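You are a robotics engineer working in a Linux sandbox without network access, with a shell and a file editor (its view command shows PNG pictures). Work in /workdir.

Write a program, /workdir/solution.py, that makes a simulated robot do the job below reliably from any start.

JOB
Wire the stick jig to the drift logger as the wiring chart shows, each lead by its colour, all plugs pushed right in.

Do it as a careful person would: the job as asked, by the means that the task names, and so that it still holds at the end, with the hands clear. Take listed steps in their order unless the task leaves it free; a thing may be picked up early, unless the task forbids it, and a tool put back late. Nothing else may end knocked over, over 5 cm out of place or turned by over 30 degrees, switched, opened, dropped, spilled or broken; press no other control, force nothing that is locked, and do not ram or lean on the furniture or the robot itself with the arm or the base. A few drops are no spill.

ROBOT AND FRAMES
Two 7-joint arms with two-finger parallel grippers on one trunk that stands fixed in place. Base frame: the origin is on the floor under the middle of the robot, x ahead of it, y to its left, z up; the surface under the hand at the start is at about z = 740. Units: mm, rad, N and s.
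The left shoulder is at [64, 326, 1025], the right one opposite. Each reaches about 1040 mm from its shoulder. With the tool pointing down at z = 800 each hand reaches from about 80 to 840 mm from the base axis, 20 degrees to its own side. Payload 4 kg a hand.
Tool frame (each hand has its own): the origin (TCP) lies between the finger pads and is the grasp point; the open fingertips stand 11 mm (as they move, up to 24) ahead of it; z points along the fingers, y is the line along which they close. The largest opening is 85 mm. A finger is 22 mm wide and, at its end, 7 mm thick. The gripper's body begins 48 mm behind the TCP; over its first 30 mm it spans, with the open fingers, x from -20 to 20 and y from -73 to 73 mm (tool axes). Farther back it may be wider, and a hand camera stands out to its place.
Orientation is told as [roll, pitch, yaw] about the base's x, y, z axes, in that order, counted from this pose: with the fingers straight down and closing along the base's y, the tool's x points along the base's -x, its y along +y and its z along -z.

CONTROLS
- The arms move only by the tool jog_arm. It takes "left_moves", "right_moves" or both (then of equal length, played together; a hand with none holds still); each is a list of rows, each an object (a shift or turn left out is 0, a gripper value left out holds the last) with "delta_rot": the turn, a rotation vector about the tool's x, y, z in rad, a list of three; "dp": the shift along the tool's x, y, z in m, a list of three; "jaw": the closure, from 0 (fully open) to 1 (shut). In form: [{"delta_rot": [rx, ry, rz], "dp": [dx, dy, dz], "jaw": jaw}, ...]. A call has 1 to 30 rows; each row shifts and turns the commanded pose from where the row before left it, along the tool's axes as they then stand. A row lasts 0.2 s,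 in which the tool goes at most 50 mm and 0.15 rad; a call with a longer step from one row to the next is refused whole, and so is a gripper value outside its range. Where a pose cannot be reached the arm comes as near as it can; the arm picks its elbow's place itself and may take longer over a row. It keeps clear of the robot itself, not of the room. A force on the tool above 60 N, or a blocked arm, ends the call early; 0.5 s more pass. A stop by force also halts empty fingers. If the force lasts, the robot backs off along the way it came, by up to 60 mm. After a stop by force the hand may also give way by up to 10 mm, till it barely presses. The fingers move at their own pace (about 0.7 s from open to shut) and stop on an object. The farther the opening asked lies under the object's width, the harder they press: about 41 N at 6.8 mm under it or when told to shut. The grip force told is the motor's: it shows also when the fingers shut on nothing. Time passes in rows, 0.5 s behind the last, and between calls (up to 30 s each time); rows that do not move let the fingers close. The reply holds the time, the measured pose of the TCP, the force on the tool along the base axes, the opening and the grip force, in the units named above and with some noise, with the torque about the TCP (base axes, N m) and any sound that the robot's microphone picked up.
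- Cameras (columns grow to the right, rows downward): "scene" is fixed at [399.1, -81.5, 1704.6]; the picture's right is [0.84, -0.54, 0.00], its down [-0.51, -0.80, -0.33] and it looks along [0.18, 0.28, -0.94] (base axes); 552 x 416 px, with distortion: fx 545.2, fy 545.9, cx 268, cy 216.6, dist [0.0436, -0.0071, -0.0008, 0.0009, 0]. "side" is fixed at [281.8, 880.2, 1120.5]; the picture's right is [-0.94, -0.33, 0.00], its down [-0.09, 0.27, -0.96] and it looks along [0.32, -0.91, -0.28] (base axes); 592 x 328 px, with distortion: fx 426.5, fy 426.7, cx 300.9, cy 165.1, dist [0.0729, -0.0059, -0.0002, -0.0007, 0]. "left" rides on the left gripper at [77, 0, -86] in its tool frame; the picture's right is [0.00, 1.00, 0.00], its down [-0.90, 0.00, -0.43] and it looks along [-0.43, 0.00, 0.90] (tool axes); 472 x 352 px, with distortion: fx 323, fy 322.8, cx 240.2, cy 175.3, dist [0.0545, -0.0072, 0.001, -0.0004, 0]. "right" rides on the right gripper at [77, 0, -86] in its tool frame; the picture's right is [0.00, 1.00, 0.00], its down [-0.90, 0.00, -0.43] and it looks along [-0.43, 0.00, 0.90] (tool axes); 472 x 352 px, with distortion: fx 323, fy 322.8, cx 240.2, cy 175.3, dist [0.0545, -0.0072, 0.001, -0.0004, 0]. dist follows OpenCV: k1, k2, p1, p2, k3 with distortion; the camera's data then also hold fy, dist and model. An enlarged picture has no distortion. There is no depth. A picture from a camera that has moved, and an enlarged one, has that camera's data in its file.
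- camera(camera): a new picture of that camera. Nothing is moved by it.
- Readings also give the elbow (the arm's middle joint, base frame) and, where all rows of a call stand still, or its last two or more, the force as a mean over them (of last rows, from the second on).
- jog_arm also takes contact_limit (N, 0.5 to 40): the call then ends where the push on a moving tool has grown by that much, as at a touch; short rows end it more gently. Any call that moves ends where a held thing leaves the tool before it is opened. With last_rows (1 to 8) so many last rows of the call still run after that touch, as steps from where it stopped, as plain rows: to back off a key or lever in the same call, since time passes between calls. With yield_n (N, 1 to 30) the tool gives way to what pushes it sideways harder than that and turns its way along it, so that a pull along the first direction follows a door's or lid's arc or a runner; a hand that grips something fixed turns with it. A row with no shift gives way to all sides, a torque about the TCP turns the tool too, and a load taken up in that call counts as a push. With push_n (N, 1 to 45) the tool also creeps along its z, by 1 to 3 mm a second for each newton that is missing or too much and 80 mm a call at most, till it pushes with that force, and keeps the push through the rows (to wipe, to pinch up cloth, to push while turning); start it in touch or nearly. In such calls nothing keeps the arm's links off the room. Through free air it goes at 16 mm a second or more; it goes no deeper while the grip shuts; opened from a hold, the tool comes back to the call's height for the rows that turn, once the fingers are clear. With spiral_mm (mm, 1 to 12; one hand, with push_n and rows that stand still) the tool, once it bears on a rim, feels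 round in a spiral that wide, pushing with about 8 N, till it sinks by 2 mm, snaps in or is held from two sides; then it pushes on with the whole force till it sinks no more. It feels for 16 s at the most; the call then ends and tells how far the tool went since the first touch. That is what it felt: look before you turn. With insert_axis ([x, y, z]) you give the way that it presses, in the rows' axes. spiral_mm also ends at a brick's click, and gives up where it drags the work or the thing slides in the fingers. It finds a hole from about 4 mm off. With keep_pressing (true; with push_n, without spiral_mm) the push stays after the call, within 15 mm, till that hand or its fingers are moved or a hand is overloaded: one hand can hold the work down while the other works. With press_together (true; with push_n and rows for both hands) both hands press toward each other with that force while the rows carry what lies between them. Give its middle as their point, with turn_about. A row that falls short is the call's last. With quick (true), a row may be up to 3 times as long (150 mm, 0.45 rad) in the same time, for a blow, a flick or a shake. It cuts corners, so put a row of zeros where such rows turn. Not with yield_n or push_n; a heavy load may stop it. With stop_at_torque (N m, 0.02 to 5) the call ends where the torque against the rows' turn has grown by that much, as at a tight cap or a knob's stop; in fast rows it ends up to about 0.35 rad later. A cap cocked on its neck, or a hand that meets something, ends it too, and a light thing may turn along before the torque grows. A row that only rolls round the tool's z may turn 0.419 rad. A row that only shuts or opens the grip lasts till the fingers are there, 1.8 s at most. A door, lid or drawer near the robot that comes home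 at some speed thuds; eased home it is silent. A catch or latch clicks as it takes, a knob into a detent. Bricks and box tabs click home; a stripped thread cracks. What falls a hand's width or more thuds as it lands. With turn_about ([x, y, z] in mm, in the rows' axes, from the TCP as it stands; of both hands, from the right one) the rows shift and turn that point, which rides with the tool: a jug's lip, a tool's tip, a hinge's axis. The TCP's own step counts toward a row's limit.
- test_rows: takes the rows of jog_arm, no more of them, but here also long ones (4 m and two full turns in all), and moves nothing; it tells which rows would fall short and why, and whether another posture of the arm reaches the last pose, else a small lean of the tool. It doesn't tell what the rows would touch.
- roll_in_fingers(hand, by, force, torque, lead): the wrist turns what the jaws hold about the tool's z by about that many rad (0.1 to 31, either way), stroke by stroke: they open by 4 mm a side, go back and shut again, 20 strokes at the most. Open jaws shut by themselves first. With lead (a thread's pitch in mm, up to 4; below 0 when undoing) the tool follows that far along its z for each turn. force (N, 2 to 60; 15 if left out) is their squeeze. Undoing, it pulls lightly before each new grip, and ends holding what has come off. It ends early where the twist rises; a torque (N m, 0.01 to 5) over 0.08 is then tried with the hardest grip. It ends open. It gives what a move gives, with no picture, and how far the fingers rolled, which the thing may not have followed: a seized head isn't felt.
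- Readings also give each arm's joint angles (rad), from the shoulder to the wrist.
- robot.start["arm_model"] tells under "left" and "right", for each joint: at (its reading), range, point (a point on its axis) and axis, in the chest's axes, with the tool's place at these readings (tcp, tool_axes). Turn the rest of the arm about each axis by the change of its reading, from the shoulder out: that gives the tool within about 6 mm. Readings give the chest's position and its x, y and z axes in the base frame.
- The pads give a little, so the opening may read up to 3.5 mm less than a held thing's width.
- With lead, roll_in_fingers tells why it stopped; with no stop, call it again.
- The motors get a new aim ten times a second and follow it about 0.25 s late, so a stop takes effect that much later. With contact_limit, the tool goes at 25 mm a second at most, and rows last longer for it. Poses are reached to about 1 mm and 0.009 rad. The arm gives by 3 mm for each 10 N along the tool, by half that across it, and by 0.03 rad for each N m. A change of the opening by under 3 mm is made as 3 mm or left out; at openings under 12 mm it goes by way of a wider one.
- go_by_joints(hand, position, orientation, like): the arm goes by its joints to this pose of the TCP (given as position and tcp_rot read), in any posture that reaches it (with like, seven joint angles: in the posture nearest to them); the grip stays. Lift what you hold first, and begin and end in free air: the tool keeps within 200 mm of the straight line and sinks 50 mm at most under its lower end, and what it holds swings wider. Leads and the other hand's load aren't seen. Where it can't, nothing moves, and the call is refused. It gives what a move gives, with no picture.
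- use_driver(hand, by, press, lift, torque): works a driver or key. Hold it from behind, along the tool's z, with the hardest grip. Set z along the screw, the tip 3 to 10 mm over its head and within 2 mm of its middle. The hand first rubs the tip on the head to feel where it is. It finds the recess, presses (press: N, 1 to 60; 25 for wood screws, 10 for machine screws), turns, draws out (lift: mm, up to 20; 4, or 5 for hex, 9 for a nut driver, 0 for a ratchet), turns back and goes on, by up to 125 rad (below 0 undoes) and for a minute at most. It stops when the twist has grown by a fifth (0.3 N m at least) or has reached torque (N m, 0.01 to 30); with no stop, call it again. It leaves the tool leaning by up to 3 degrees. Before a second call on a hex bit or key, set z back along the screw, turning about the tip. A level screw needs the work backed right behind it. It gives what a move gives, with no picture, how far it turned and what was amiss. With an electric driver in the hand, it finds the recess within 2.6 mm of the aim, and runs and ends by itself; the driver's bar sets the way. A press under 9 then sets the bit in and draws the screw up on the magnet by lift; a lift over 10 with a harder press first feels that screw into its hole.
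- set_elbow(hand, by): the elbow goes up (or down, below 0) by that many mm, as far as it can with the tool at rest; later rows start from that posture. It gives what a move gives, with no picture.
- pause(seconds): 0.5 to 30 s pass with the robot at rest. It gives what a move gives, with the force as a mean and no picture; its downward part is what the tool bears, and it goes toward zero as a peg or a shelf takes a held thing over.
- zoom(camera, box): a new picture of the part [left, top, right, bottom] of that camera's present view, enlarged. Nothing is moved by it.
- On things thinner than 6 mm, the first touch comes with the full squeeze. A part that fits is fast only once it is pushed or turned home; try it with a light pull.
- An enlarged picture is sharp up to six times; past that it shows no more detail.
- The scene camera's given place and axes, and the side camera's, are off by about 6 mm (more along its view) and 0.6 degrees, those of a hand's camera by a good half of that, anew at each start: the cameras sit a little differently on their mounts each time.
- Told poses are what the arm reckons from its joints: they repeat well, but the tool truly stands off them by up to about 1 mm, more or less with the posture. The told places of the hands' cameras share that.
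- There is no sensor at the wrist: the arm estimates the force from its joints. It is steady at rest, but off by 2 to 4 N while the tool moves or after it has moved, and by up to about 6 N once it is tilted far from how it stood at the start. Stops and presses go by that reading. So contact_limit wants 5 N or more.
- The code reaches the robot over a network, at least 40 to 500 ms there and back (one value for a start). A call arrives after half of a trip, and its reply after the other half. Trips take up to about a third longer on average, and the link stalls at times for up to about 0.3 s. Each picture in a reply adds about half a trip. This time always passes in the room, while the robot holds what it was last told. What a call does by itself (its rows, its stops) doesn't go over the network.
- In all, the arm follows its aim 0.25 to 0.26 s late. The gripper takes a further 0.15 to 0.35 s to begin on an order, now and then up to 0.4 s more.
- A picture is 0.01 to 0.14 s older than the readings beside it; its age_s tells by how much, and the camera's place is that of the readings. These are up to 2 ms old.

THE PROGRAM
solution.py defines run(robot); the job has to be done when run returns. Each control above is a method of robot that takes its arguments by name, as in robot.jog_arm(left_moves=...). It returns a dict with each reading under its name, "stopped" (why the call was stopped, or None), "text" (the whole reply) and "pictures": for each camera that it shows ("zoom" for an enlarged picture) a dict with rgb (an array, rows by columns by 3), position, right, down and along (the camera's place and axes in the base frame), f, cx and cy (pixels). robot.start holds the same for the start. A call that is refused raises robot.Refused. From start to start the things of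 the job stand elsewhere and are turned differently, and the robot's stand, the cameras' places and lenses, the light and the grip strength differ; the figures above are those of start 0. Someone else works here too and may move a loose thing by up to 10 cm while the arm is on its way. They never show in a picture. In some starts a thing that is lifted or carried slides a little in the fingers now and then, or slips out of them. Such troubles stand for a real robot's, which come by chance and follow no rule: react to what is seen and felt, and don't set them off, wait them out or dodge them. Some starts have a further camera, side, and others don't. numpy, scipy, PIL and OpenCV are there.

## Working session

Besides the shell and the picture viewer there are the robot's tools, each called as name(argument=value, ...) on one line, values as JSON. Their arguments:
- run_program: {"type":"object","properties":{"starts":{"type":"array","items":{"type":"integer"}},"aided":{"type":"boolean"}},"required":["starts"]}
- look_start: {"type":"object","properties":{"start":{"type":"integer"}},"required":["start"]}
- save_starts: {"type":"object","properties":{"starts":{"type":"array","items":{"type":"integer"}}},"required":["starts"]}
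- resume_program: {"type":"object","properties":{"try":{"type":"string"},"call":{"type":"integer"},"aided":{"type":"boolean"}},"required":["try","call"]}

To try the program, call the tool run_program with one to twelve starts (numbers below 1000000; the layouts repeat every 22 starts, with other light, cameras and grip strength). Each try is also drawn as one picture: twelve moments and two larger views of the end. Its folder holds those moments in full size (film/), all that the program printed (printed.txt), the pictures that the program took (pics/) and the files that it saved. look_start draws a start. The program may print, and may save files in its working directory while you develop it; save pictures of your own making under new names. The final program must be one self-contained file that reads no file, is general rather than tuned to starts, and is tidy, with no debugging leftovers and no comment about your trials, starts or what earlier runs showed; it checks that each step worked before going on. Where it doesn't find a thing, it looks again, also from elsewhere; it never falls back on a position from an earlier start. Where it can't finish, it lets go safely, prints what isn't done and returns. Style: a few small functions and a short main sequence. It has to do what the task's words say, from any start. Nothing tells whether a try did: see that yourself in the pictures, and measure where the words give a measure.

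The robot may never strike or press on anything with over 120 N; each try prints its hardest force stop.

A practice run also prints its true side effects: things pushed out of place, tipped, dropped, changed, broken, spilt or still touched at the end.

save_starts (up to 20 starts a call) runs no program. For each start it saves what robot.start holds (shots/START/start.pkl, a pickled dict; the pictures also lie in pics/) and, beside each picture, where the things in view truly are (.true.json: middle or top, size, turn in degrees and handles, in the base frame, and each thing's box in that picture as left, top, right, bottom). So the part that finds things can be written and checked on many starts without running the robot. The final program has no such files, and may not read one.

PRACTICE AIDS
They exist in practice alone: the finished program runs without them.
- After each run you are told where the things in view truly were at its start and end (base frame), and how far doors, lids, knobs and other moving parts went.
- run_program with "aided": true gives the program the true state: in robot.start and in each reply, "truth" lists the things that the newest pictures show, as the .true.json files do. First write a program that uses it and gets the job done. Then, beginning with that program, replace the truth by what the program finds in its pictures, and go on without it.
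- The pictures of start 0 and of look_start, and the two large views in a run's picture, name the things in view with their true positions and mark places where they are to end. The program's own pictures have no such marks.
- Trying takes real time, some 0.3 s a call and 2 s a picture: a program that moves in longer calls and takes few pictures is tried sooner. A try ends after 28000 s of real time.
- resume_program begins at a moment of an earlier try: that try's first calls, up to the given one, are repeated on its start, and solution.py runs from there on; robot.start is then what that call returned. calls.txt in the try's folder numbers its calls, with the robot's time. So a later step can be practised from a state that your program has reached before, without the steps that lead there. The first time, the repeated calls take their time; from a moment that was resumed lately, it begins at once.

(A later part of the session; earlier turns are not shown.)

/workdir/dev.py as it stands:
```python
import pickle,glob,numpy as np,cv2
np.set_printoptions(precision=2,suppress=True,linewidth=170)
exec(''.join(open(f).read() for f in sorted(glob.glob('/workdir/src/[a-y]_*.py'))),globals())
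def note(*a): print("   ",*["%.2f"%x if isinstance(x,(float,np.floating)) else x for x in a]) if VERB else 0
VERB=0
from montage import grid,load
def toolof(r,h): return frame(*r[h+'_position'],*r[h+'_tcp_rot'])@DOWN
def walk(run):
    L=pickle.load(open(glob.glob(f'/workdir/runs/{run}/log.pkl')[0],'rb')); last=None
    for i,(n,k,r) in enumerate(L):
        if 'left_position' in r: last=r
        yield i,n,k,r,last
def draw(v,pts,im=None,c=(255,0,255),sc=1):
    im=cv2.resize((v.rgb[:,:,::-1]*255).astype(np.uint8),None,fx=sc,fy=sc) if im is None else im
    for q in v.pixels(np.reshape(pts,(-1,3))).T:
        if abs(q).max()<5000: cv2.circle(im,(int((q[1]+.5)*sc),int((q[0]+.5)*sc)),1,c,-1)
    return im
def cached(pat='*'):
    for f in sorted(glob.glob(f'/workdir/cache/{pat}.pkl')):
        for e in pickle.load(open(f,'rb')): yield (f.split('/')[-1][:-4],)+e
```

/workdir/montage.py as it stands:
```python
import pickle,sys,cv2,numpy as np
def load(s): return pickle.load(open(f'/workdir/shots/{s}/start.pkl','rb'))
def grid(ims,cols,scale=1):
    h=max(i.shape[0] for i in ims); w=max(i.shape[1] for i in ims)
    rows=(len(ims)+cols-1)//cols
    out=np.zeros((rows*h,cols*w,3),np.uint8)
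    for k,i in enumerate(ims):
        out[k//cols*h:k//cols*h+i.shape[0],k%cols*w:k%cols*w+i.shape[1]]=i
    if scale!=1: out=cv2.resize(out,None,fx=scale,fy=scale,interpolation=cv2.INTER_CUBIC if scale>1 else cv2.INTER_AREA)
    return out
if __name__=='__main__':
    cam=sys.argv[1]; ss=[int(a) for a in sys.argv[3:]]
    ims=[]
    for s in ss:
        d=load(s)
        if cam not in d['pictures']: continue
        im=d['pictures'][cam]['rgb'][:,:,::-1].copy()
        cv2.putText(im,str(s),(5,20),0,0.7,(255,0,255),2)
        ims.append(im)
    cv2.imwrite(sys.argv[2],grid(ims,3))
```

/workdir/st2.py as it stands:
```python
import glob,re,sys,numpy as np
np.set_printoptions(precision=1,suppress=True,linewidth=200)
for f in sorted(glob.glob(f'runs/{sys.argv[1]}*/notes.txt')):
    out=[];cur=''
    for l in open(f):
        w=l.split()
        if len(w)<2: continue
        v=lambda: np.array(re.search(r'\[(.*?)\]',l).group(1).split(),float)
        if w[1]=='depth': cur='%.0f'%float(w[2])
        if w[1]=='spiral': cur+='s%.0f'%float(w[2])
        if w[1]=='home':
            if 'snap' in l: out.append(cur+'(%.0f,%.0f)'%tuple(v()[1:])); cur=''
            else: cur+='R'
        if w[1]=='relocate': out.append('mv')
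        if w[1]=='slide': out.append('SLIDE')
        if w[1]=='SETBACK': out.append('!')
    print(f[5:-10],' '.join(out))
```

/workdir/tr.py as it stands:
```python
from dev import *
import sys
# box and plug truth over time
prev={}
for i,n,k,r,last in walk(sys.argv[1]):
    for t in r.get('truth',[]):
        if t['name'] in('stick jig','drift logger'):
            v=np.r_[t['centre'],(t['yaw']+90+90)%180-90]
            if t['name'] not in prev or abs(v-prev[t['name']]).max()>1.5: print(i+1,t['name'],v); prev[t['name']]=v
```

```bash
cd /workdir && python3 st2.py 024; for s in 105 127 149 125; do echo == $s; python3 tr.py 024_start$s; done; grep -n "draw\|relocate\|SETBACK\|plug \|slide" runs/024_start105/notes.txt | head -30; echo; grep -n "draw\|relocate\|SETBACK\|plug \|slide\|down" runs/024_start125/notes.txt | head -50
```

```text
024_start102 -2s6(0,0) 2s8(-0,-1) mv 6(-2,1) 3s8(-3,-1) mv 6(1,-0) 6(0,-0) 7(0,-0) 6(1,-0)
024_start105 mv 7(-1,-0) 7(-0,1) 7(-1,0) 7(-1,-1) -1s6(-0,-1) -2s6(-1,0) mv 4(0,-1) 5(-0,-0)
024_start106 6(-1,0) 6(-1,-0) 6(-1,-0) 6(-1,-0) -2s7(-1,0) -1s7(-1,0) 7(-1,0) -1s7(-1,1)
024_start125 7(-0,-0) 6(-0,-1) 5(-1,-1) 7(0,-0) mv ! mv ! mv 7(0,-1) mv 7(-0,-0) 5(1,-1) 6(0,-1)
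024_start127 mv 6(-0,-0) 6(-0,0) 6(0,1) 6(0,0) 5(0,0) 0s6(-0,0) mv 4(0,0) 2s8R(1,-0)
024_start149 mv 5R(-3,-3) 6(-1,-0) 6(-1,-1) 6(-1,-0) 1s8R(-0,0) -1s6R(1,-1) mv 3s9(0,-0) 6(0,-0)
024_start72 6(-1,-0) mv 5(-0,0) 7(-1,-0) 8(-0,0) mv -0s6(-0,-1) 6(-0,-1) mv 7(-0,-0) 5(-0,-0)
024_start74 6(-1,1) -1s6(-1,0) mv 6(-1,0) 6(-1,0) 7(0,-0) 1s9(1,-1) 4(0,0) 6(0,-0)
024_start76 6(-1,-0) 5(-1,-0) mv 6(-0,0) 3s8(-0,0) mv 5(0,0) 5(0,0) 6(1,-0) 6(0,0)
024_start90 6(0,-0) 6(-0,-0) mv 7(-0,-0) 7(-0,-0) 6(1,-0) 6(1,-0) 6(0,0) 5(2,-1)
== 105
15 drift logger [738.   2. 773.   0.]
19 stick jig [738. 168. 785.   0.]
38 drift logger [724.  12. 773. -15.]
57 drift logger [721.  14. 773. -18.]
58 drift logger [720.  16. 773. -20.]
== 127
15 drift logger [738.   2. 773.   0.]
21 stick jig [738. 168. 785.   0.]
36 drift logger [724.  11. 773. -15.]
55 drift logger [720.  14. 773. -19.]
== 149
15 drift logger [738.   2. 773.   0.]
21 stick jig [738. 168. 785.   0.]
36 drift logger [724.  12. 773. -15.]
55 drift logger [721.  14. 773. -18.]
56 drift logger [719.  16. 773. -20.]
== 125
15 drift logger [738.  52. 773.   0.]
21 stick jig [710. 226. 785.   6.]
15: 32 plug red [651.4 143.5 746. ] 105.06
16: 32 relocate red [-82.   0.] [-13.   5.  21.]
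22: 51 plug red [570.8 142.5 746. ] 115.24
35: 85 plug green [493.6 230.9 746. ] 94.88
50:120 plug blue [616.6 218.9 746. ] 85.05
66:155 plug yellow [541.3 309.5 746. ] 88.57
86:196 plug blue [ 578.4 -128.   746. ] -77.03
103:237 plug red [ 757.  -185.1  746. ] -48.03
105:242 draw [-234.4   27.8   10. ]
121:276 plug yellow [520.6 -71.1 746. ] -86.56
122:276 relocate yellow [14.  0.] [-13.   0.  22.]
129:291 plug yellow [533.7 -71.1 746. ] -85.88
144:329 plug green [507.9 -90.6 746. ] -80.74

13: 26 plug red [602.7 358.8 746. ] 99.37
14: 29 down [ 0.6 -0.1  0. ]
26: 58 plug green [496.8 258.  746. ] 91.27
27: 61 down [-0.  -1.1 -0.1]
40: 94 plug blue [682.8 357.2 746. ] 81.45
41: 97 down [-0.2 -0.6  0.3]
42: 99 draw [-66.2  12.7  10. ]
57:131 plug yellow [539.2 346.  746. ] 89.33
58:134 down [0.  0.5 0.5]
79:177 plug blue [626.4 -44.6 746. ] -61.71
80:177 relocate blue [-46.   0.] [-13.   0.  22.]
81:180 down [ 0.  -0.7 -0.9]
82:181 SETBACK the fingers shut to 0.0 mm
87:195 plug blue [629.9 -46.4 746. ] -57.21
88:195 relocate blue [-46.   0.] [-20.  -0.  22.]
89:198 down [ 0.1  0.  -0.4]
91:199 SETBACK the fingers shut to 0.0 mm
95:207 plug blue [631.5 -47.1 746. ] -52.69
96:207 relocate blue [-46.   0.] [-6.  0. 22.]
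97:210 down [ 0.1 -0.2 -0.1]
101:222 plug blue [585.4 -46.6 746. ] -66.19
102:225 down [-0.2  0.4 -0.8]
114:259 plug red [692.1 -88.5 746. ] -42.17
115:259 relocate red [-42.   0.] [-13.   0.  18.]
116:262 down [-0.2 -0.2 -0.4]
117:264 draw [-37.6 -14.3  10. ]
122:275 plug red [655.2 -89.8 746. ] -49.00
123:278 down [-1.8  0.2  0.6]
137:314 plug yellow [524.6 -37.1 746. ] -79.81
138:317 down [-0.3  0.1  0.3]
152:347 plug green [497.1 -85.1 746. ] -85.79
153:350 down [ 0.6 -0.2 -0.4]
```

```bash
cd /workdir && cat lg.py pk.py && python3 lg.py 024_start125 176 215 | cut -c1-220
```

```text
from dev import *
import sys
a,b=int(sys.argv[2]),int(sys.argv[3])
for i,n,k,r,last in walk(sys.argv[1]):
    if a<=i+1<=b:
        h='left' if 'left_moves' in k else 'right'
        if n=='jog_arm': print(i+1,h,list(k.values()),r[h+'_position'],r[h+'_tcp_rot'],r[h+'_force'],r[h+'_opening'],r[h+'_joint angles'] if len(sys.argv)>4 else '',r['t'],r['stopped'] or '',[l for l in r['text'].split('\n') if not l.startswith(('left_','right_','chest','t:'))])
        else: print(i+1,n,k)
from dev import *
import sys
# pk.py RUN:call,call ...  montage of chosen pictures
ims=[]
for a in sys.argv[1:]:
    run,c=a.split(':'); c=set(map(int,c.split(',')))
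    for i,n,k,r,last in walk(run):
        if i+1 in c:
            im=list(r['pictures'].values())[0]['rgb'][:,:,::-1].copy(); cv2.putText(im,run[4:].replace('start','s')+':'+str(i+1)+k['camera'][0],(3,16),0,.6,(255,0,255),2); ims.append(im)
cv2.imwrite('tmp/a.png',grid(ims,3 if len(ims)<10 else 4,1 if len(ims)<10 else .8))
176 right [6] [618.5, -27.4, 870.4] [-0.005, -0.003, -1.023] [0.2, 1.4, 1.3] 40.5  267.5  ["right joints allow a turn about the tool's z of: [5.061, -1.745]"]
177 camera {'camera': 'right'}
178 right [1] [619.5, -33.0, 843.6] [0.0, 0.002, -1.082] [0.1, 0.1, 0.3] 21.3  269.5  ["right joints allow a turn about the tool's z of: [5.061, -1.92]"]
179 right [4] [620.7, -33.0, 797.5] [-0.002, -0.007, -1.073] [0.5, 0.0, 1.2] 21.3  270.9  ["right joints allow a turn about the tool's z of: [5.061, -1.92]"]
180 right [8, 8] [619.6, -33.5, 769.3] [-0.002, 0.002, -1.082] [0.8, 0.1, 1.6] 21.3  273.1  ["right joints allow a turn about the tool's z of: [5.061, -1.92]"]
181 right [1] [621.5, -33.1, 774.2] [0.009, 0.002, -1.082] [0.1, 0.1, 6.5] 0.0  274.4  ["right joints allow a turn about the tool's z of: [5.061, -1.92]"]
182 right [1] [621.5, -33.2, 774.4] [0.01, 0.002, -1.082] [0.2, 0.2, 0.5] 21.9  276.2  ["right joints allow a turn about the tool's z of: [5.061, -1.92]"]
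183 right [6] [620.6, -33.5, 904.3] [0.0, 0.003, -1.08] [0.4, 0.4, 0.5] 21.9  278.0  ["right joints allow a turn about the tool's z of: [4.887, -1.745]"]
184 right [4] [669.9, 34.0, 912.0] [0.009, 0.002, -1.442] [0.6, -1.4, -0.1] 85.2  280.1  ['right hand out of reach, approached as far as the arm can: row 4 (row 4: joint 4 at its end (1 is at the shoulder); short by 29.0
185 camera {'camera': 'right'}
186 right [4] [580.4, -13.1, 980.0] [-0.003, 0.101, -1.574] [0.8, -0.5, 2.1] 85.2  282.4  ["right joints allow a turn about the tool's z of: [4.363, -2.443]"]
187 camera {'camera': 'right'}
188 right [4] [579.7, -142.0, 980.7] [0.0, 0.105, -1.564] [0.5, 0.0, 2.2] 85.2  284.2  ["right joints allow a turn about the tool's z of: [4.712, -2.443]"]
189 camera {'camera': 'right'}
190 right [7] [581.4, 115.8, 978.0] [0.0, 0.089, -1.576] [0.2, -1.1, -1.2] 85.2  286.8  ["right joints allow a turn about the tool's z of: [4.014, -2.269]"]
191 camera {'camera': 'right'}
192 right [5] [440.1, -13.6, 978.9] [0.003, 0.107, -1.574] [0.0, -0.4, 1.3] 85.2  288.8  ["right joints allow a turn about the tool's z of: [4.887, -2.967]"]
193 camera {'camera': 'right'}
194 right [6] [620.8, -29.4, 870.3] [-0.005, 0.005, -0.972] [0.4, 0.1, 1.2] 40.5  290.9  ["right joints allow a turn about the tool's z of: [5.061, -1.745]"]
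195 camera {'camera': 'right'}
196 right [1] [618.6, -29.7, 844.2] [-0.002, -0.007, -0.996] [1.2, -0.3, 1.0] 21.3  292.8  ["right joints allow a turn about the tool's z of: [5.061, -1.745]"]
197 right [4] [618.8, -29.4, 798.0] [0.005, -0.002, -1.004] [-0.7, 0.1, 0.1] 21.3  294.2  ["right joints allow a turn about the tool's z of: [5.061, -1.92]"]
198 right [8, 8] [619.1, -29.5, 768.8] [0.004, 0.003, -1.002] [1.0, -1.9, 2.0] 21.3  296.4  ["right joints allow a turn about the tool's z of: [5.236, -1.92]"]
199 right [1] [620.8, -28.1, 774.5] [0.002, 0.003, -1.002] [0.5, -0.8, 1.8] 0.0  298.1 stopped in row 1 (right hand): the held thing left the tool; the commanded pose is now the measured one ["right joints allow a turn a
200 right [1] [620.7, -28.1, 774.4] [0.002, 0.003, -1.002] [0.7, -1.2, 0.7] 21.9  299.2  ["right joints allow a turn about the tool's z of: [5.236, -1.92]"]
201 right [6] [620.3, -28.3, 909.6] [0.002, 0.005, -1.002] [0.8, 1.2, 0.9] 21.9  301.0  ["right joints allow a turn about the tool's z of: [5.061, -1.745]"]
202 right [5] [668.9, 33.9, 912.3] [0.002, 0.003, -1.415] [1.0, -0.6, 0.7] 85.2  302.8  ['right hand out of reach, approached as far as the arm can: row 4 (row 4: joint 4 at its end (1 is at the shoulder); short by 8.0 m
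203 camera {'camera': 'right'}
204 right [4] [579.6, -13.1, 979.9] [0.003, 0.103, -1.573] [-0.1, -0.6, 0.1] 85.2  304.9  ["right joints allow a turn about the tool's z of: [4.363, -2.443]"]
205 camera {'camera': 'right'}
206 right [6] [621.4, -33.0, 870.9] [-0.002, -0.002, -0.892] [0.3, -0.5, 1.8] 40.5  307.0  ["right joints allow a turn about the tool's z of: [5.236, -1.745]"]
207 camera {'camera': 'right'}
208 right [1] [627.4, -42.1, 843.3] [-0.005, -0.002, -0.916] [-0.1, -0.6, 0.9] 20.4  309.1  ["right joints allow a turn about the tool's z of: [5.236, -1.745]"]
209 right [3] [627.8, -42.3, 798.5] [0.002, -0.003, -0.925] [0.5, -0.1, 1.9] 20.4  310.3  ["right joints allow a turn about the tool's z of: [5.236, -1.745]"]
210 right [8, 8] [627.6, -42.4, 768.5] [0.003, 0.002, -0.92] [0.2, -0.9, 2.8] 20.4  312.5  ["right joints allow a turn about the tool's z of: [5.236, -1.745]"]
211 right [1] [628.0, -42.3, 768.7] [0.003, 0.002, -0.92] [0.1, -0.8, 4.0] 11.1  313.9  ["right joints allow a turn about the tool's z of: [5.236, -1.745]"]
212 right [2] [628.0, -42.1, 783.9] [0.003, 0.002, -0.92] [0.9, 0.4, 0.6] 11.1  314.8  ["right joints allow a turn about the tool's z of: [5.236, -1.745]"]
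213 right [4] [583.4, -42.0, 784.7] [-0.002, 0.0, -1.166] [0.4, 0.0, -0.1] 11.1  316.2  ["right joints allow a turn about the tool's z of: [5.061, -2.094]"]
214 right [4, 8] [583.1, -41.1, 769.6] [-0.003, 0.0, -1.175] [0.0, 1.6, 2.7] 11.1  317.6  ["right joints allow a turn about the tool's z of: [5.061, -2.094]"]
215 right [1] [583.1, -41.2, 769.8] [-0.003, 0.0, -1.175] [0.0, 1.7, 2.9] 21.3  318.6  ["right joints allow a turn about the tool's z of: [5.061, -2.094]"]
```

```bash
cd /workdir && python3 pk.py 024_start125:177,195,207,222 && python3 - <<'E'
from dev import *
for i,n,k,r,last in walk('024_start125'):
    if i+1 in (177,195,207):
        for t in r.get('truth',[]):
            if 'plug' in t['name']: print(i+1,t['name'],t['centre'],t['yaw'])
E
```

```text
177 yellow plug [658.0, 267.0, 774.0] 96.0
177 yellow plug [523.0, -40.0, 746.0] 175.0
177 blue plug [660.0, 236.0, 774.0] 95.0
177 blue plug [622.0, -35.0, 746.0] -151.0
177 green plug [664.0, 206.0, 774.0] 96.0
177 green plug [498.0, -100.0, 746.0] 173.0
177 red plug [667.0, 175.0, 774.0] 96.0
177 red plug [686.0, -77.0, 746.0] -130.0
195 yellow plug [658.0, 267.0, 774.0] 96.0
195 yellow plug [523.0, -40.0, 746.0] 175.0
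195 blue plug [660.0, 236.0, 774.0] 95.0
195 blue plug [625.0, -37.0, 746.0] -147.0
195 green plug [664.0, 206.0, 774.0] 96.0
195 green plug [498.0, -100.0, 746.0] 173.0
195 red plug [667.0, 175.0, 774.0] 96.0
195 red plug [687.0, -78.0, 746.0] -130.0
207 yellow plug [658.0, 267.0, 774.0] 96.0
207 yellow plug [523.0, -40.0, 746.0] 175.0
207 blue plug [660.0, 236.0, 774.0] 95.0
207 blue plug [625.0, -38.0, 746.0] -142.0
207 green plug [664.0, 206.0, 774.0] 96.0
207 green plug [498.0, -100.0, 746.0] 173.0
207 red plug [667.0, 175.0, 774.0] 96.0
207 red plug [686.0, -80.0, 746.0] -132.0
```

View /workdir/tmp/a.png

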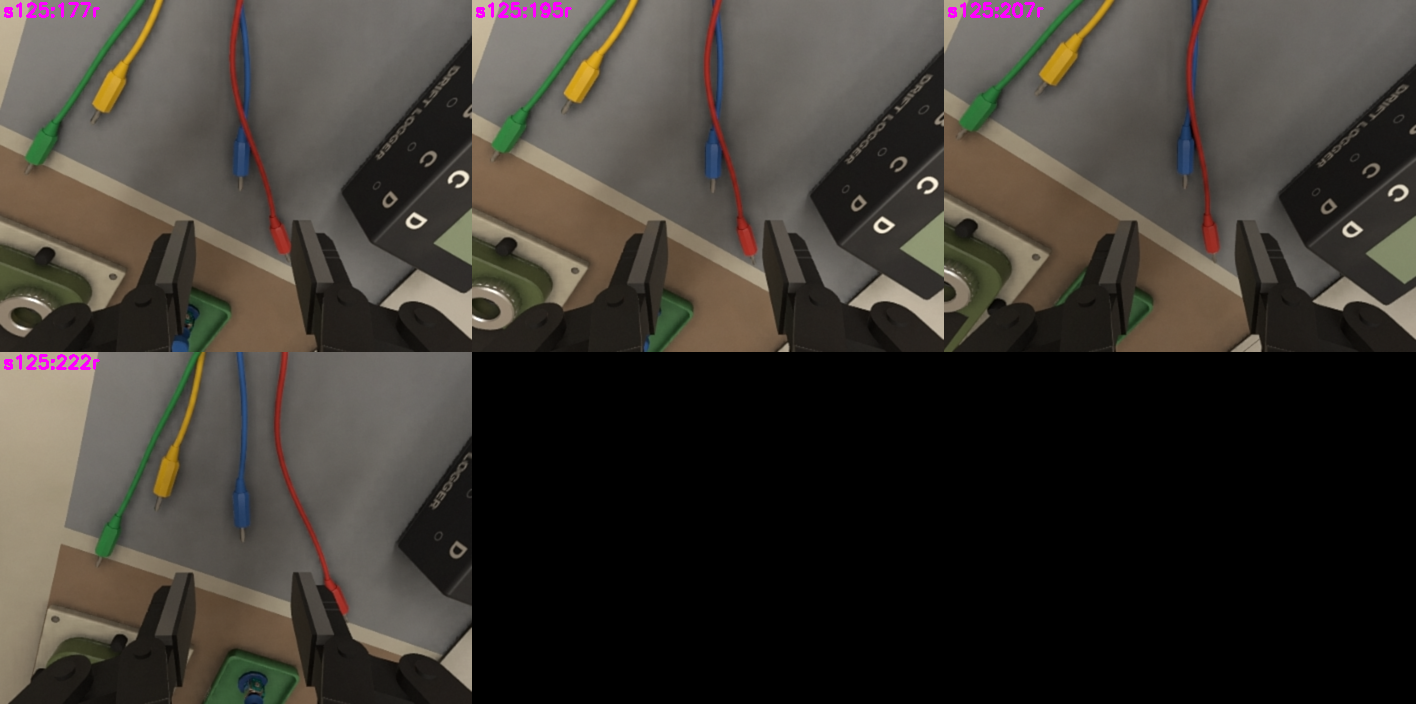

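```bash
cd /workdir && grep -h "relocate" runs/02[2-4]*/notes.txt | sed 's/.*\] \[/[/' | sort | uniq -c | sort -rn | head -30; cat dev.py | head -40; ls shots | head -50 | tr '\n' ' '; ls shots/0 shots/0/pics; python3 -c "
import json;d=json.load(open('shots/0/pics/000_scene.true.json'));print(type(d)); 
for t in (d if isinstance(d,list) else d.get('things',d))[:40]: print(t)" | cut -c1-260 | head -30
```

```text
      7 [-13.   0.  18.]
      6 [-13.   0.  22.]
      5 [-13.   5.  21.]
      5 [-13.   3.  20.]
      2 [-6. -3. 20.]
      2 [-6. -0. 18.]
      2 [-20.   5.  21.]
      2 [-13.  -3.  20.]
      2 [-13.  -0.  18.]
      2 [-13.   8.  21.]
      1 [-6. -8. 21.]
      1 [-6.  8. 21.]
      1 [-6.  3. 20.]
      1 [-6.  0. 22.]
      1 [-20.  -0.  22.]
      1 [-20.   0.  22.]
      1 [-130.  -25.   18.]
      1 [-13.  -5.  21.]
      1 [-100.    1.   18.]
import pickle,glob,numpy as np,cv2
np.set_printoptions(precision=2,suppress=True,linewidth=170)
exec(''.join(open(f).read() for f in sorted(glob.glob('/workdir/src/[a-y]_*.py'))),globals())
def note(*a): print("   ",*["%.2f"%x if isinstance(x,(float,np.floating)) else x for x in a]) if VERB else 0
VERB=0
from montage import grid,load
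def toolof(r,h): return frame(*r[h+'_position'],*r[h+'_tcp_rot'])@DOWN
def walk(run):
    L=pickle.load(open(glob.glob(f'/workdir/runs/{run}/log.pkl')[0],'rb')); last=None
    for i,(n,k,r) in enumerate(L):
        if 'left_position' in r: last=r
        yield i,n,k,r,last
def draw(v,pts,im=None,c=(255,0,255),sc=1):
    im=cv2.resize((v.rgb[:,:,::-1]*255).astype(np.uint8),None,fx=sc,fy=sc) if im is None else im
    for q in v.pixels(np.reshape(pts,(-1,3))).T:
        if abs(q).max()<5000: cv2.circle(im,(int((q[1]+.5)*sc),int((q[0]+.5)*sc)),1,c,-1)
    return im
def cached(pat='*'):
    for f in sorted(glob.glob(f'/workdir/cache/{pat}.pkl')):
        for e in pickle.load(open(f,'rb')): yield (f.split('/')[-1][:-4],)+e
0 1 10 11 12 13 14 15 16 17 18 19 2 20 21 22 23 24 25 26 27 28 29 3 30 31 32 33 34 35 36 37 38 39 4 5 6 7 8 9 shots/0:
pics
start.pkl

shots/0/pics:
000_left.json
000_left.png
000_left.true.json
000_right.json
000_right.png
000_right.true.json
000_scene.json
000_scene.png
000_scene.true.json
000_side.json
000_side.png
000_side.true.json
<class 'dict'>
{'name': 'yellow lead', 'centre': [541.0, 155.0, 742.0], 'corners': [[541.0, 322.0, 746.0], [541.0, -12.0, 746.0], [541.0, -12.0, 746.0], [541.0, 322.0, 746.0]], 'top_z': 746.0, 'box': [218, 177, 315, 325]}
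{'name': 'yellow plug', 'centre': [541.0, 345.0, 746.0], 'size': [12.0, 12.0, 49.0], 'yaw': -180.0, 'tilt': 90, 'foot_top_z': [739.0, 753.0], 'box': [206, 158, 220, 178]}
{'name': 'yellow plug', 'centre': [542.0, -34.0, 746.0], 'size': [12.0, 12.0, 49.0], 'yaw': -180.0, 'tilt': 90, 'foot_top_z': [739.0, 753.0], 'box': [314, 324, 331, 349]}
{'name': 'blue lead', 'centre': [670.0, 154.0, 742.0], 'corners': [[673.0, 321.0, 746.0], [666.0, -13.0, 746.0], [666.0, -13.0, 746.0], [673.0, 321.0, 746.0]], 'top_z': 746.0, 'box': [276, 144, 374, 287]}
{'name': 'blue plug', 'centre': [673.0, 343.0, 746.0], 'size': [12.0, 12.0, 49.0], 'yaw': 179.0, 'tilt': 90, 'foot_top_z': [739.0, 753.0], 'box': [264, 125, 278, 145]}
{'name': 'blue plug', 'centre': [666.0, -36.0, 746.0], 'size': [12.0, 12.0, 49.0], 'yaw': 179.0, 'tilt': 90, 'foot_top_z': [739.0, 753.0], 'box': [373, 286, 390, 311]}
{'name': 'green lead', 'centre': [495.0, 105.0, 742.0], 'corners': [[485.0, 271.0, 746.0], [506.0, -62.0, 746.0], [506.0, -62.0, 746.0], [485.0, 271.0, 746.0]], 'top_z': 746.0, 'box': [206, 212, 315, 361]}
{'name': 'green plug', 'centre': [484.0, 294.0, 746.0], 'size': [12.0, 12.0, 49.0], 'yaw': -176.0, 'tilt': 90, 'foot_top_z': [739.0, 753.0], 'box': [192, 193, 208, 214]}
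{'name': 'green plug', 'centre': [508.0, -84.0, 746.0], 'size': [12.0, 12.0, 49.0], 'yaw': -176.0, 'tilt': 90, 'foot_top_z': [739.0, 753.0], 'box': [313, 360, 332, 386]}
{'name': 'red lead', 'centre': [593.0, 153.0, 742.0], 'corners': [[586.0, -14.0, 746.0], [586.0, -14.0, 746.0], [602.0, 320.0, 746.0], [602.0, 320.0, 746.0]], 'top_z': 746.0, 'box': [246, 162, 337, 312]}
{'name': 'red plug', 'centre': [603.0, 343.0, 746.0], 'size': [12.0, 12.0, 49.0], 'yaw': 177.0, 'tilt': 90, 'foot_top_z': [739.0, 753.0], 'box': [234, 143, 247, 164]}
{'name': 'red plug', 'centre': [584.0, -36.0, 746.0], 'size': [12.0, 12.0, 49.0], 'yaw': 177.0, 'tilt': 90, 'foot_top_z': [739.0, 753.0], 'box': [335, 311, 352, 337]}
{'name': 'lock ring', 'centre': [542.0, -221.0, 773.0], 'size': [44.0, 44.0, 11.0], 'yaw': -90.0, 'tilt': 0, 'foot_top_z': [767.0, 778.0], 'box': [377, 421, 405, 434]}
{'name': 'button pad', 'centre': [517.0, 427.0, 755.0], 'size': [27.0, 27.0, 21.0], 'yaw': -90.0, 'tilt': 0, 'foot_top_z': [744.0, 765.0]}
{'name': 'menu key strip', 'centre': [577.0, 454.0, 754.0], 'size': [32.0, 9.0, 20.0], 'yaw': -90.0, 'tilt': 0, 'foot_top_z': [744.0, 764.0], 'box': [193, 106, 206, 123]}
{'name': 'direction pad', 'centre': [517.0, 481.0, 754.0], 'size': [26.0, 26.0, 21.0], 'yaw': -90.0, 'tilt': 0, 'foot_top_z': [744.0, 765.0]}
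```

```bash
cd /workdir && cat > t28.py <<'E'
import json,glob,numpy as np
np.set_printoptions(precision=0,suppress=True,linewidth=200)
for s in range(22):
    T={}
    for st in (s,s+22):
      for f in glob.glob(f'shots/{st}/pics/*.true.json'):
        d=json.load(open(f)); d=d if isinstance(d,list) else d.get('things',d)
        for t in d:
            k=t['name']
            if 'plug' in k.split()[-1:]:
                T.setdefault(k,[])
                if not any(np.hypot(*(np.array(t['centre'])-o['centre'])[:2])<20 for o in T[k]): T[k].append(t)
            else: T[k]=t
    out=f'{s:2d} '
    B={}
    for b in('stick jig','drift logger'):
        if b in T:
            t=T[b]; B[b]=(np.array(t['centre'][:2]),np.radians((t['yaw']+180)%180-90)); out+=f"{b[6:9]} {B[b][0]} {np.degrees(B[b][1]):4.0f} "
    y0=B['drift logger'][0][1]
    for c in('blue','red'):
        P=sorted([np.array(t['centre'][:2]) for t in T[c+' plug']],key=lambda p:-p[1])
        if len(P)<2: out+=f' {c} ?'; continue
        u=(P[0]-P[1])/np.linalg.norm(P[0]-P[1]); m=(P[0]+P[1])/2
        pts=np.linspace(P[1]-u*24,P[0]+u*24,200)
        dd=[]
        for b,(cen,a) in B.items():
            R=np.array([[np.cos(a),-np.sin(a)],[np.sin(a),np.cos(a)]]); l=abs((pts-cen)@R)-(38,72)
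            d=np.where((l<0).all(1),l.max(1),np.linalg.norm(np.maximum(l,0),axis=1)); dd.append(d.min())
        out+=f'| {c} mid {m[0]:.0f},{m[1]-y0:4.0f} yaw {np.degrees(np.arctan2(-u[0],u[1])):4.0f} clear {dd[0]:4.0f} {dd[1]:4.0f} '
    print(out)
E
python3 t28.py
```

```text
Traceback (most recent call last):
  File "/workdir/t28.py", line 19, in <module>
    y0=B['drift logger'][0][1]
       ~^^^^^^^^^^^^^^^^
KeyError: 'drift logger'
```

```bash
cd /workdir && python3 - <<'E'
import json,glob
import collections
for s in range(0,8):
    names=set()
    for f in glob.glob(f'shots/{s}/pics/*.true.json'):
        d=json.load(open(f)); d=d if isinstance(d,list) else d.get('things',d)
        names|={t['name'] for t in d}
    print(s,[n for n in names if 'jig' in n or 'logg' in n or 'chart' in n])
d=json.load(open('shots/0/pics/000_scene.true.json')); print(d.keys()); print({k:(v if k!='things' else len(v)) for k,v in d.items()})
E
ls runs | sed 's/.*start//' | sort -n | uniq | awk '{print $1%22}' | sort -n | uniq | tr '\n' ' '
```

```text
0 []
1 []
2 []
3 []
4 []
5 []
6 []
7 []
dict_keys(['time_s', 'things'])
{'time_s': 0.0, 'things': 16}
0 1 2 3 4 5 6 7 8 9 10 11 12 13 14 15 16 17 18 19 20 21 
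```

```bash
cd /workdir && cat > t28.py <<'E'
import json,glob,numpy as np,pickle,re,os
np.set_printoptions(precision=0,suppress=True,linewidth=200)
BX={}
for f in sorted(glob.glob('runs/02[2-4]*/log.pkl'))+sorted(glob.glob('runs/01[6-9]*/log.pkl')):
    s=int(re.search(r'start(\d+)',f).group(1))%22
    if s in BX: continue
    B={}
    for n,k,r in pickle.load(open(f,'rb'))[:26]:
        for t in r.get('truth',[]):
            if t['name'] in('stick jig','drift logger'): B.setdefault(t['name'],(np.array(t['centre'][:2]),np.radians((t['yaw']+180)%180-90)))
    if len(B)==2: BX[s]=dict(sorted(B.items(),reverse=True))
pickle.dump(BX,open('tmp/boxes.pkl','wb'))
for s in range(22):
    if s not in BX: print(s,'?'); continue
    T={}
    for st in (s,s+22):
      for f in glob.glob(f'shots/{st}/pics/*.true.json'):
        for t in json.load(open(f))['things']:
            k=t['name']
            if 'plug' in k.split()[-1:]:
                T.setdefault(k,[])
                if not any(np.hypot(*(np.array(t['centre'])-o['centre'])[:2])<20 for o in T[k]): T[k].append(t)
    out=f'{s:2d} '
    B=BX[s]
    y0=B['drift logger'][0][1]
    for b in B: out+=f"{B[b][0][0]:4.0f},{B[b][0][1]-y0:4.0f} {np.degrees(B[b][1]):3.0f}  "
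    for c in('blue','red'):
        P=sorted([np.array(t['centre'][:2]) for t in T[c+' plug']],key=lambda p:-p[1])
        if len(P)<2: out+=f' {c} ?'; continue
        u=(P[0]-P[1])/np.linalg.norm(P[0]-P[1]); m=(P[0]+P[1])/2
        pts=np.linspace(P[1]-u*24,P[0]+u*24,200)
        dd=[]
        for b,(cen,a) in B.items():
            R=np.array([[np.cos(a),-np.sin(a)],[np.sin(a),np.cos(a)]]); l=abs((pts-cen)@R)-(38,72)
            d=np.where((l<0).all(1),l.max(1),np.linalg.norm(np.maximum(l,0),axis=1)); dd.append(d.min())
        out+=f'| {c} mid {m[0]:.0f},{m[1]-y0:4.0f} yaw {np.degrees(np.arctan2(-u[0],u[1])):4.0f} clear {dd[0]:4.0f} {dd[1]:4.0f} '
    print(out)
E
python3 t28.py
```

```text
 0  719, 170  11   738,   0   0  | blue mid 670, 102 yaw   -1 clear   -3   31 | red mid 594, 102 yaw   -3 clear   68  108 
 1  720, 171  -2   738,   0   0  | blue mid 633,  46 yaw    7 clear   53   52 | red mid 588,  56 yaw    5 clear   95   99 
 2  711, 163  -2   738,   0   0  | blue mid 657,  24 yaw    5 clear   20   34 | red mid 588,  26 yaw    3 clear   85  106 
 3  738, 166   0   738,   0   0  | blue mid 629,  68 yaw    2 clear   72   66 | red mid 579,  64 yaw    1 clear  121  120 
 4  738, 166   0   738,   0   0  | blue mid 690,  30 yaw    6 clear   17   -1 | red mid 588,  42 yaw    3 clear  114  106 
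 5  734, 171  -1   738,   0   0  | blue mid 626, 106 yaw    4 clear   69   62 | red mid 630,  26 yaw   -6 clear   45   64 
 6  738, 166   0   738,   0   0  | blue mid 679, 102 yaw   -9 clear   -1   25 | red mid 584, 116 yaw   -6 clear  102  120 
 7  718, 166  -8   738,   0   0  | blue mid 665,  15 yaw    8 clear   17   22 | red mid 599,  63 yaw    5 clear   74   90 
 8  732, 161  -1   738,   0   0  | blue mid 628,  80 yaw   -3 clear   60   73 | red mid 624,  72 yaw    8 clear   71   54 
 9  738, 166   0   738,   0   0  | blue mid 671,  20 yaw    3 clear   33   25 | red mid 593,  30 yaw    1 clear  108  105 
10  726, 164   1   738,   0   0  | blue mid 660,  72 yaw    9 clear   32   18 | red mid 618,  54 yaw    8 clear   76   65 
11  731, 173   3   738,   0   0  | blue mid 667, 104 yaw  -10 clear   -1   38 | red mid 584,  77 yaw    4 clear  114  106 
12  727, 166  -1   738,   0   0  | blue mid 672,  44 yaw   11 clear   25    5 | red mid 572,  28 yaw   -1 clear  114  127 
13  711, 168  -2   738,   0   0  | blue mid 647,  98 yaw   -8 clear    9   56 | red mid 588,  60 yaw   -3 clear   79  111 
14  737, 173   0   738,   0   0  | blue mid 664,  41 yaw    7 clear   42   22 | red mid 578,  82 yaw   -1 clear  119  123 
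15  711, 174   6   738,   0   0  | blue mid 652, 108 yaw   -9 clear   -5   54 | red mid 636, 110 yaw    9 clear   43   34 
16  713, 178   9   738,   0   0  | blue mid 626,  37 yaw   -3 clear   26   72 | red mid 577,  71 yaw    1 clear   90  121 
17  738, 166   0   738,   0   0  | blue mid 598,  17 yaw   -5 clear   84   97 | red mid 702, -54 yaw   15 clear   36   -5 
18  729, 179   6   738,   0   0  | blue mid 651, 114 yaw  -10 clear    9   55 | red mid 564,  18 yaw    3 clear  130  131 
19  738, 166   0   738,   0   0  | blue mid 664,  70 yaw    1 clear   37   33 | red mid 576,  92 yaw   -2 clear  118  124 
20  710, 171  16   738,   0   0  | blue mid 680, -24 yaw   20 clear   52    3 | red mid 562, 104 yaw   -2 clear   88  139 
21  718, 176   9   738,   0   0  | blue mid 660,  68 yaw   14 clear   38    5 | red mid 559, 110 yaw    2 clear  114  136 
```

```bash
cd /workdir && cat > t29.py <<'E'
import glob,numpy as np,pickle,re,sys
np.set_printoptions(precision=0,suppress=True,linewidth=200)
rows=[]
for f in sorted(glob.glob(f'runs/{sys.argv[1]}*/log.pkl')):
    s=int(re.search(r'start(\d+)',f).group(1))
    A={};B={}
    for n,k,r in pickle.load(open(f,'rb')):
        for t in r.get('truth',[]):
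            if t['name'] in('stick jig','drift logger'):
                v=np.r_[t['centre'][:2],(t['yaw']+180)%180-90]; A.setdefault(t['name'],v); B[t['name']]=v
    rows.append((s%22,s,*[B[k]-A[k] for k in('stick jig','drift logger')]))
for r in sorted(rows,key=lambda r:r[:2]): print(*r)
E
python3 t29.py '02[2-4]'
```

```text
0 66 [0. 0. 0.] [0. 0. 0.]
1 67 [0. 0. 0.] [0. 0. 0.]
2 68 [0. 0. 0.] [0. 0. 0.]
2 90 [1. 0. 0.] [0. 0. 0.]
3 69 [0. 0. 0.] [0. 0. 0.]
4 70 [0. 0. 0.] [0. 0. 0.]
4 92 [12. -2. -2.] [0. 0. 0.]
5 71 [0. 0. 0.] [0. 0. 0.]
6 72 [0. 0. 0.] [0. 0. 0.]
7 73 [0. 0. 0.] [0. 0. 0.]
8 74 [0. 0. 0.] [0. 0. 0.]
9 75 [0. 0. 0.] [0. 0. 0.]
10 76 [0. 0. 0.] [0. 0. 0.]
11 77 [0. 0. 0.] [0. 0. 0.]
12 78 [1. 0. 0.] [0. 0. 0.]
13 79 [1. 0. 0.] [0. 0. 0.]
14 80 [1. 0. 0.] [0. 0. 0.]
14 102 [1. 0. 0.] [0. 0. 0.]
15 81 [-1.  0.  0.] [0. 0. 0.]
15 103 [0. 0. 0.] [0. 0. 0.]
15 125 [0. 0. 0.] [0. 0. 0.]
16 82 [0. 0. 0.] [0. 0. 0.]
16 104 [10.  1. -2.] [0. 0. 0.]
17 83 [0. 0. 0.] [-18.  13. -19.]
17 105 [0. 0. 0.] [-18.  14. -20.]
17 127 [0. 0. 0.] [-18.  13. -20.]
17 149 [0. 0. 0.] [-19.  14. -20.]
18 84 [0. 0. 0.] [0. 0. 0.]
18 106 [0. 0. 0.] [0. 0. 0.]
19 85 [0. 0. 0.] [0. 0. 0.]
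20 86 [ 0. -1.  0.] [0. 0. 0.]
21 87 [0. 0. 0.] [0. 0. 0.]
```

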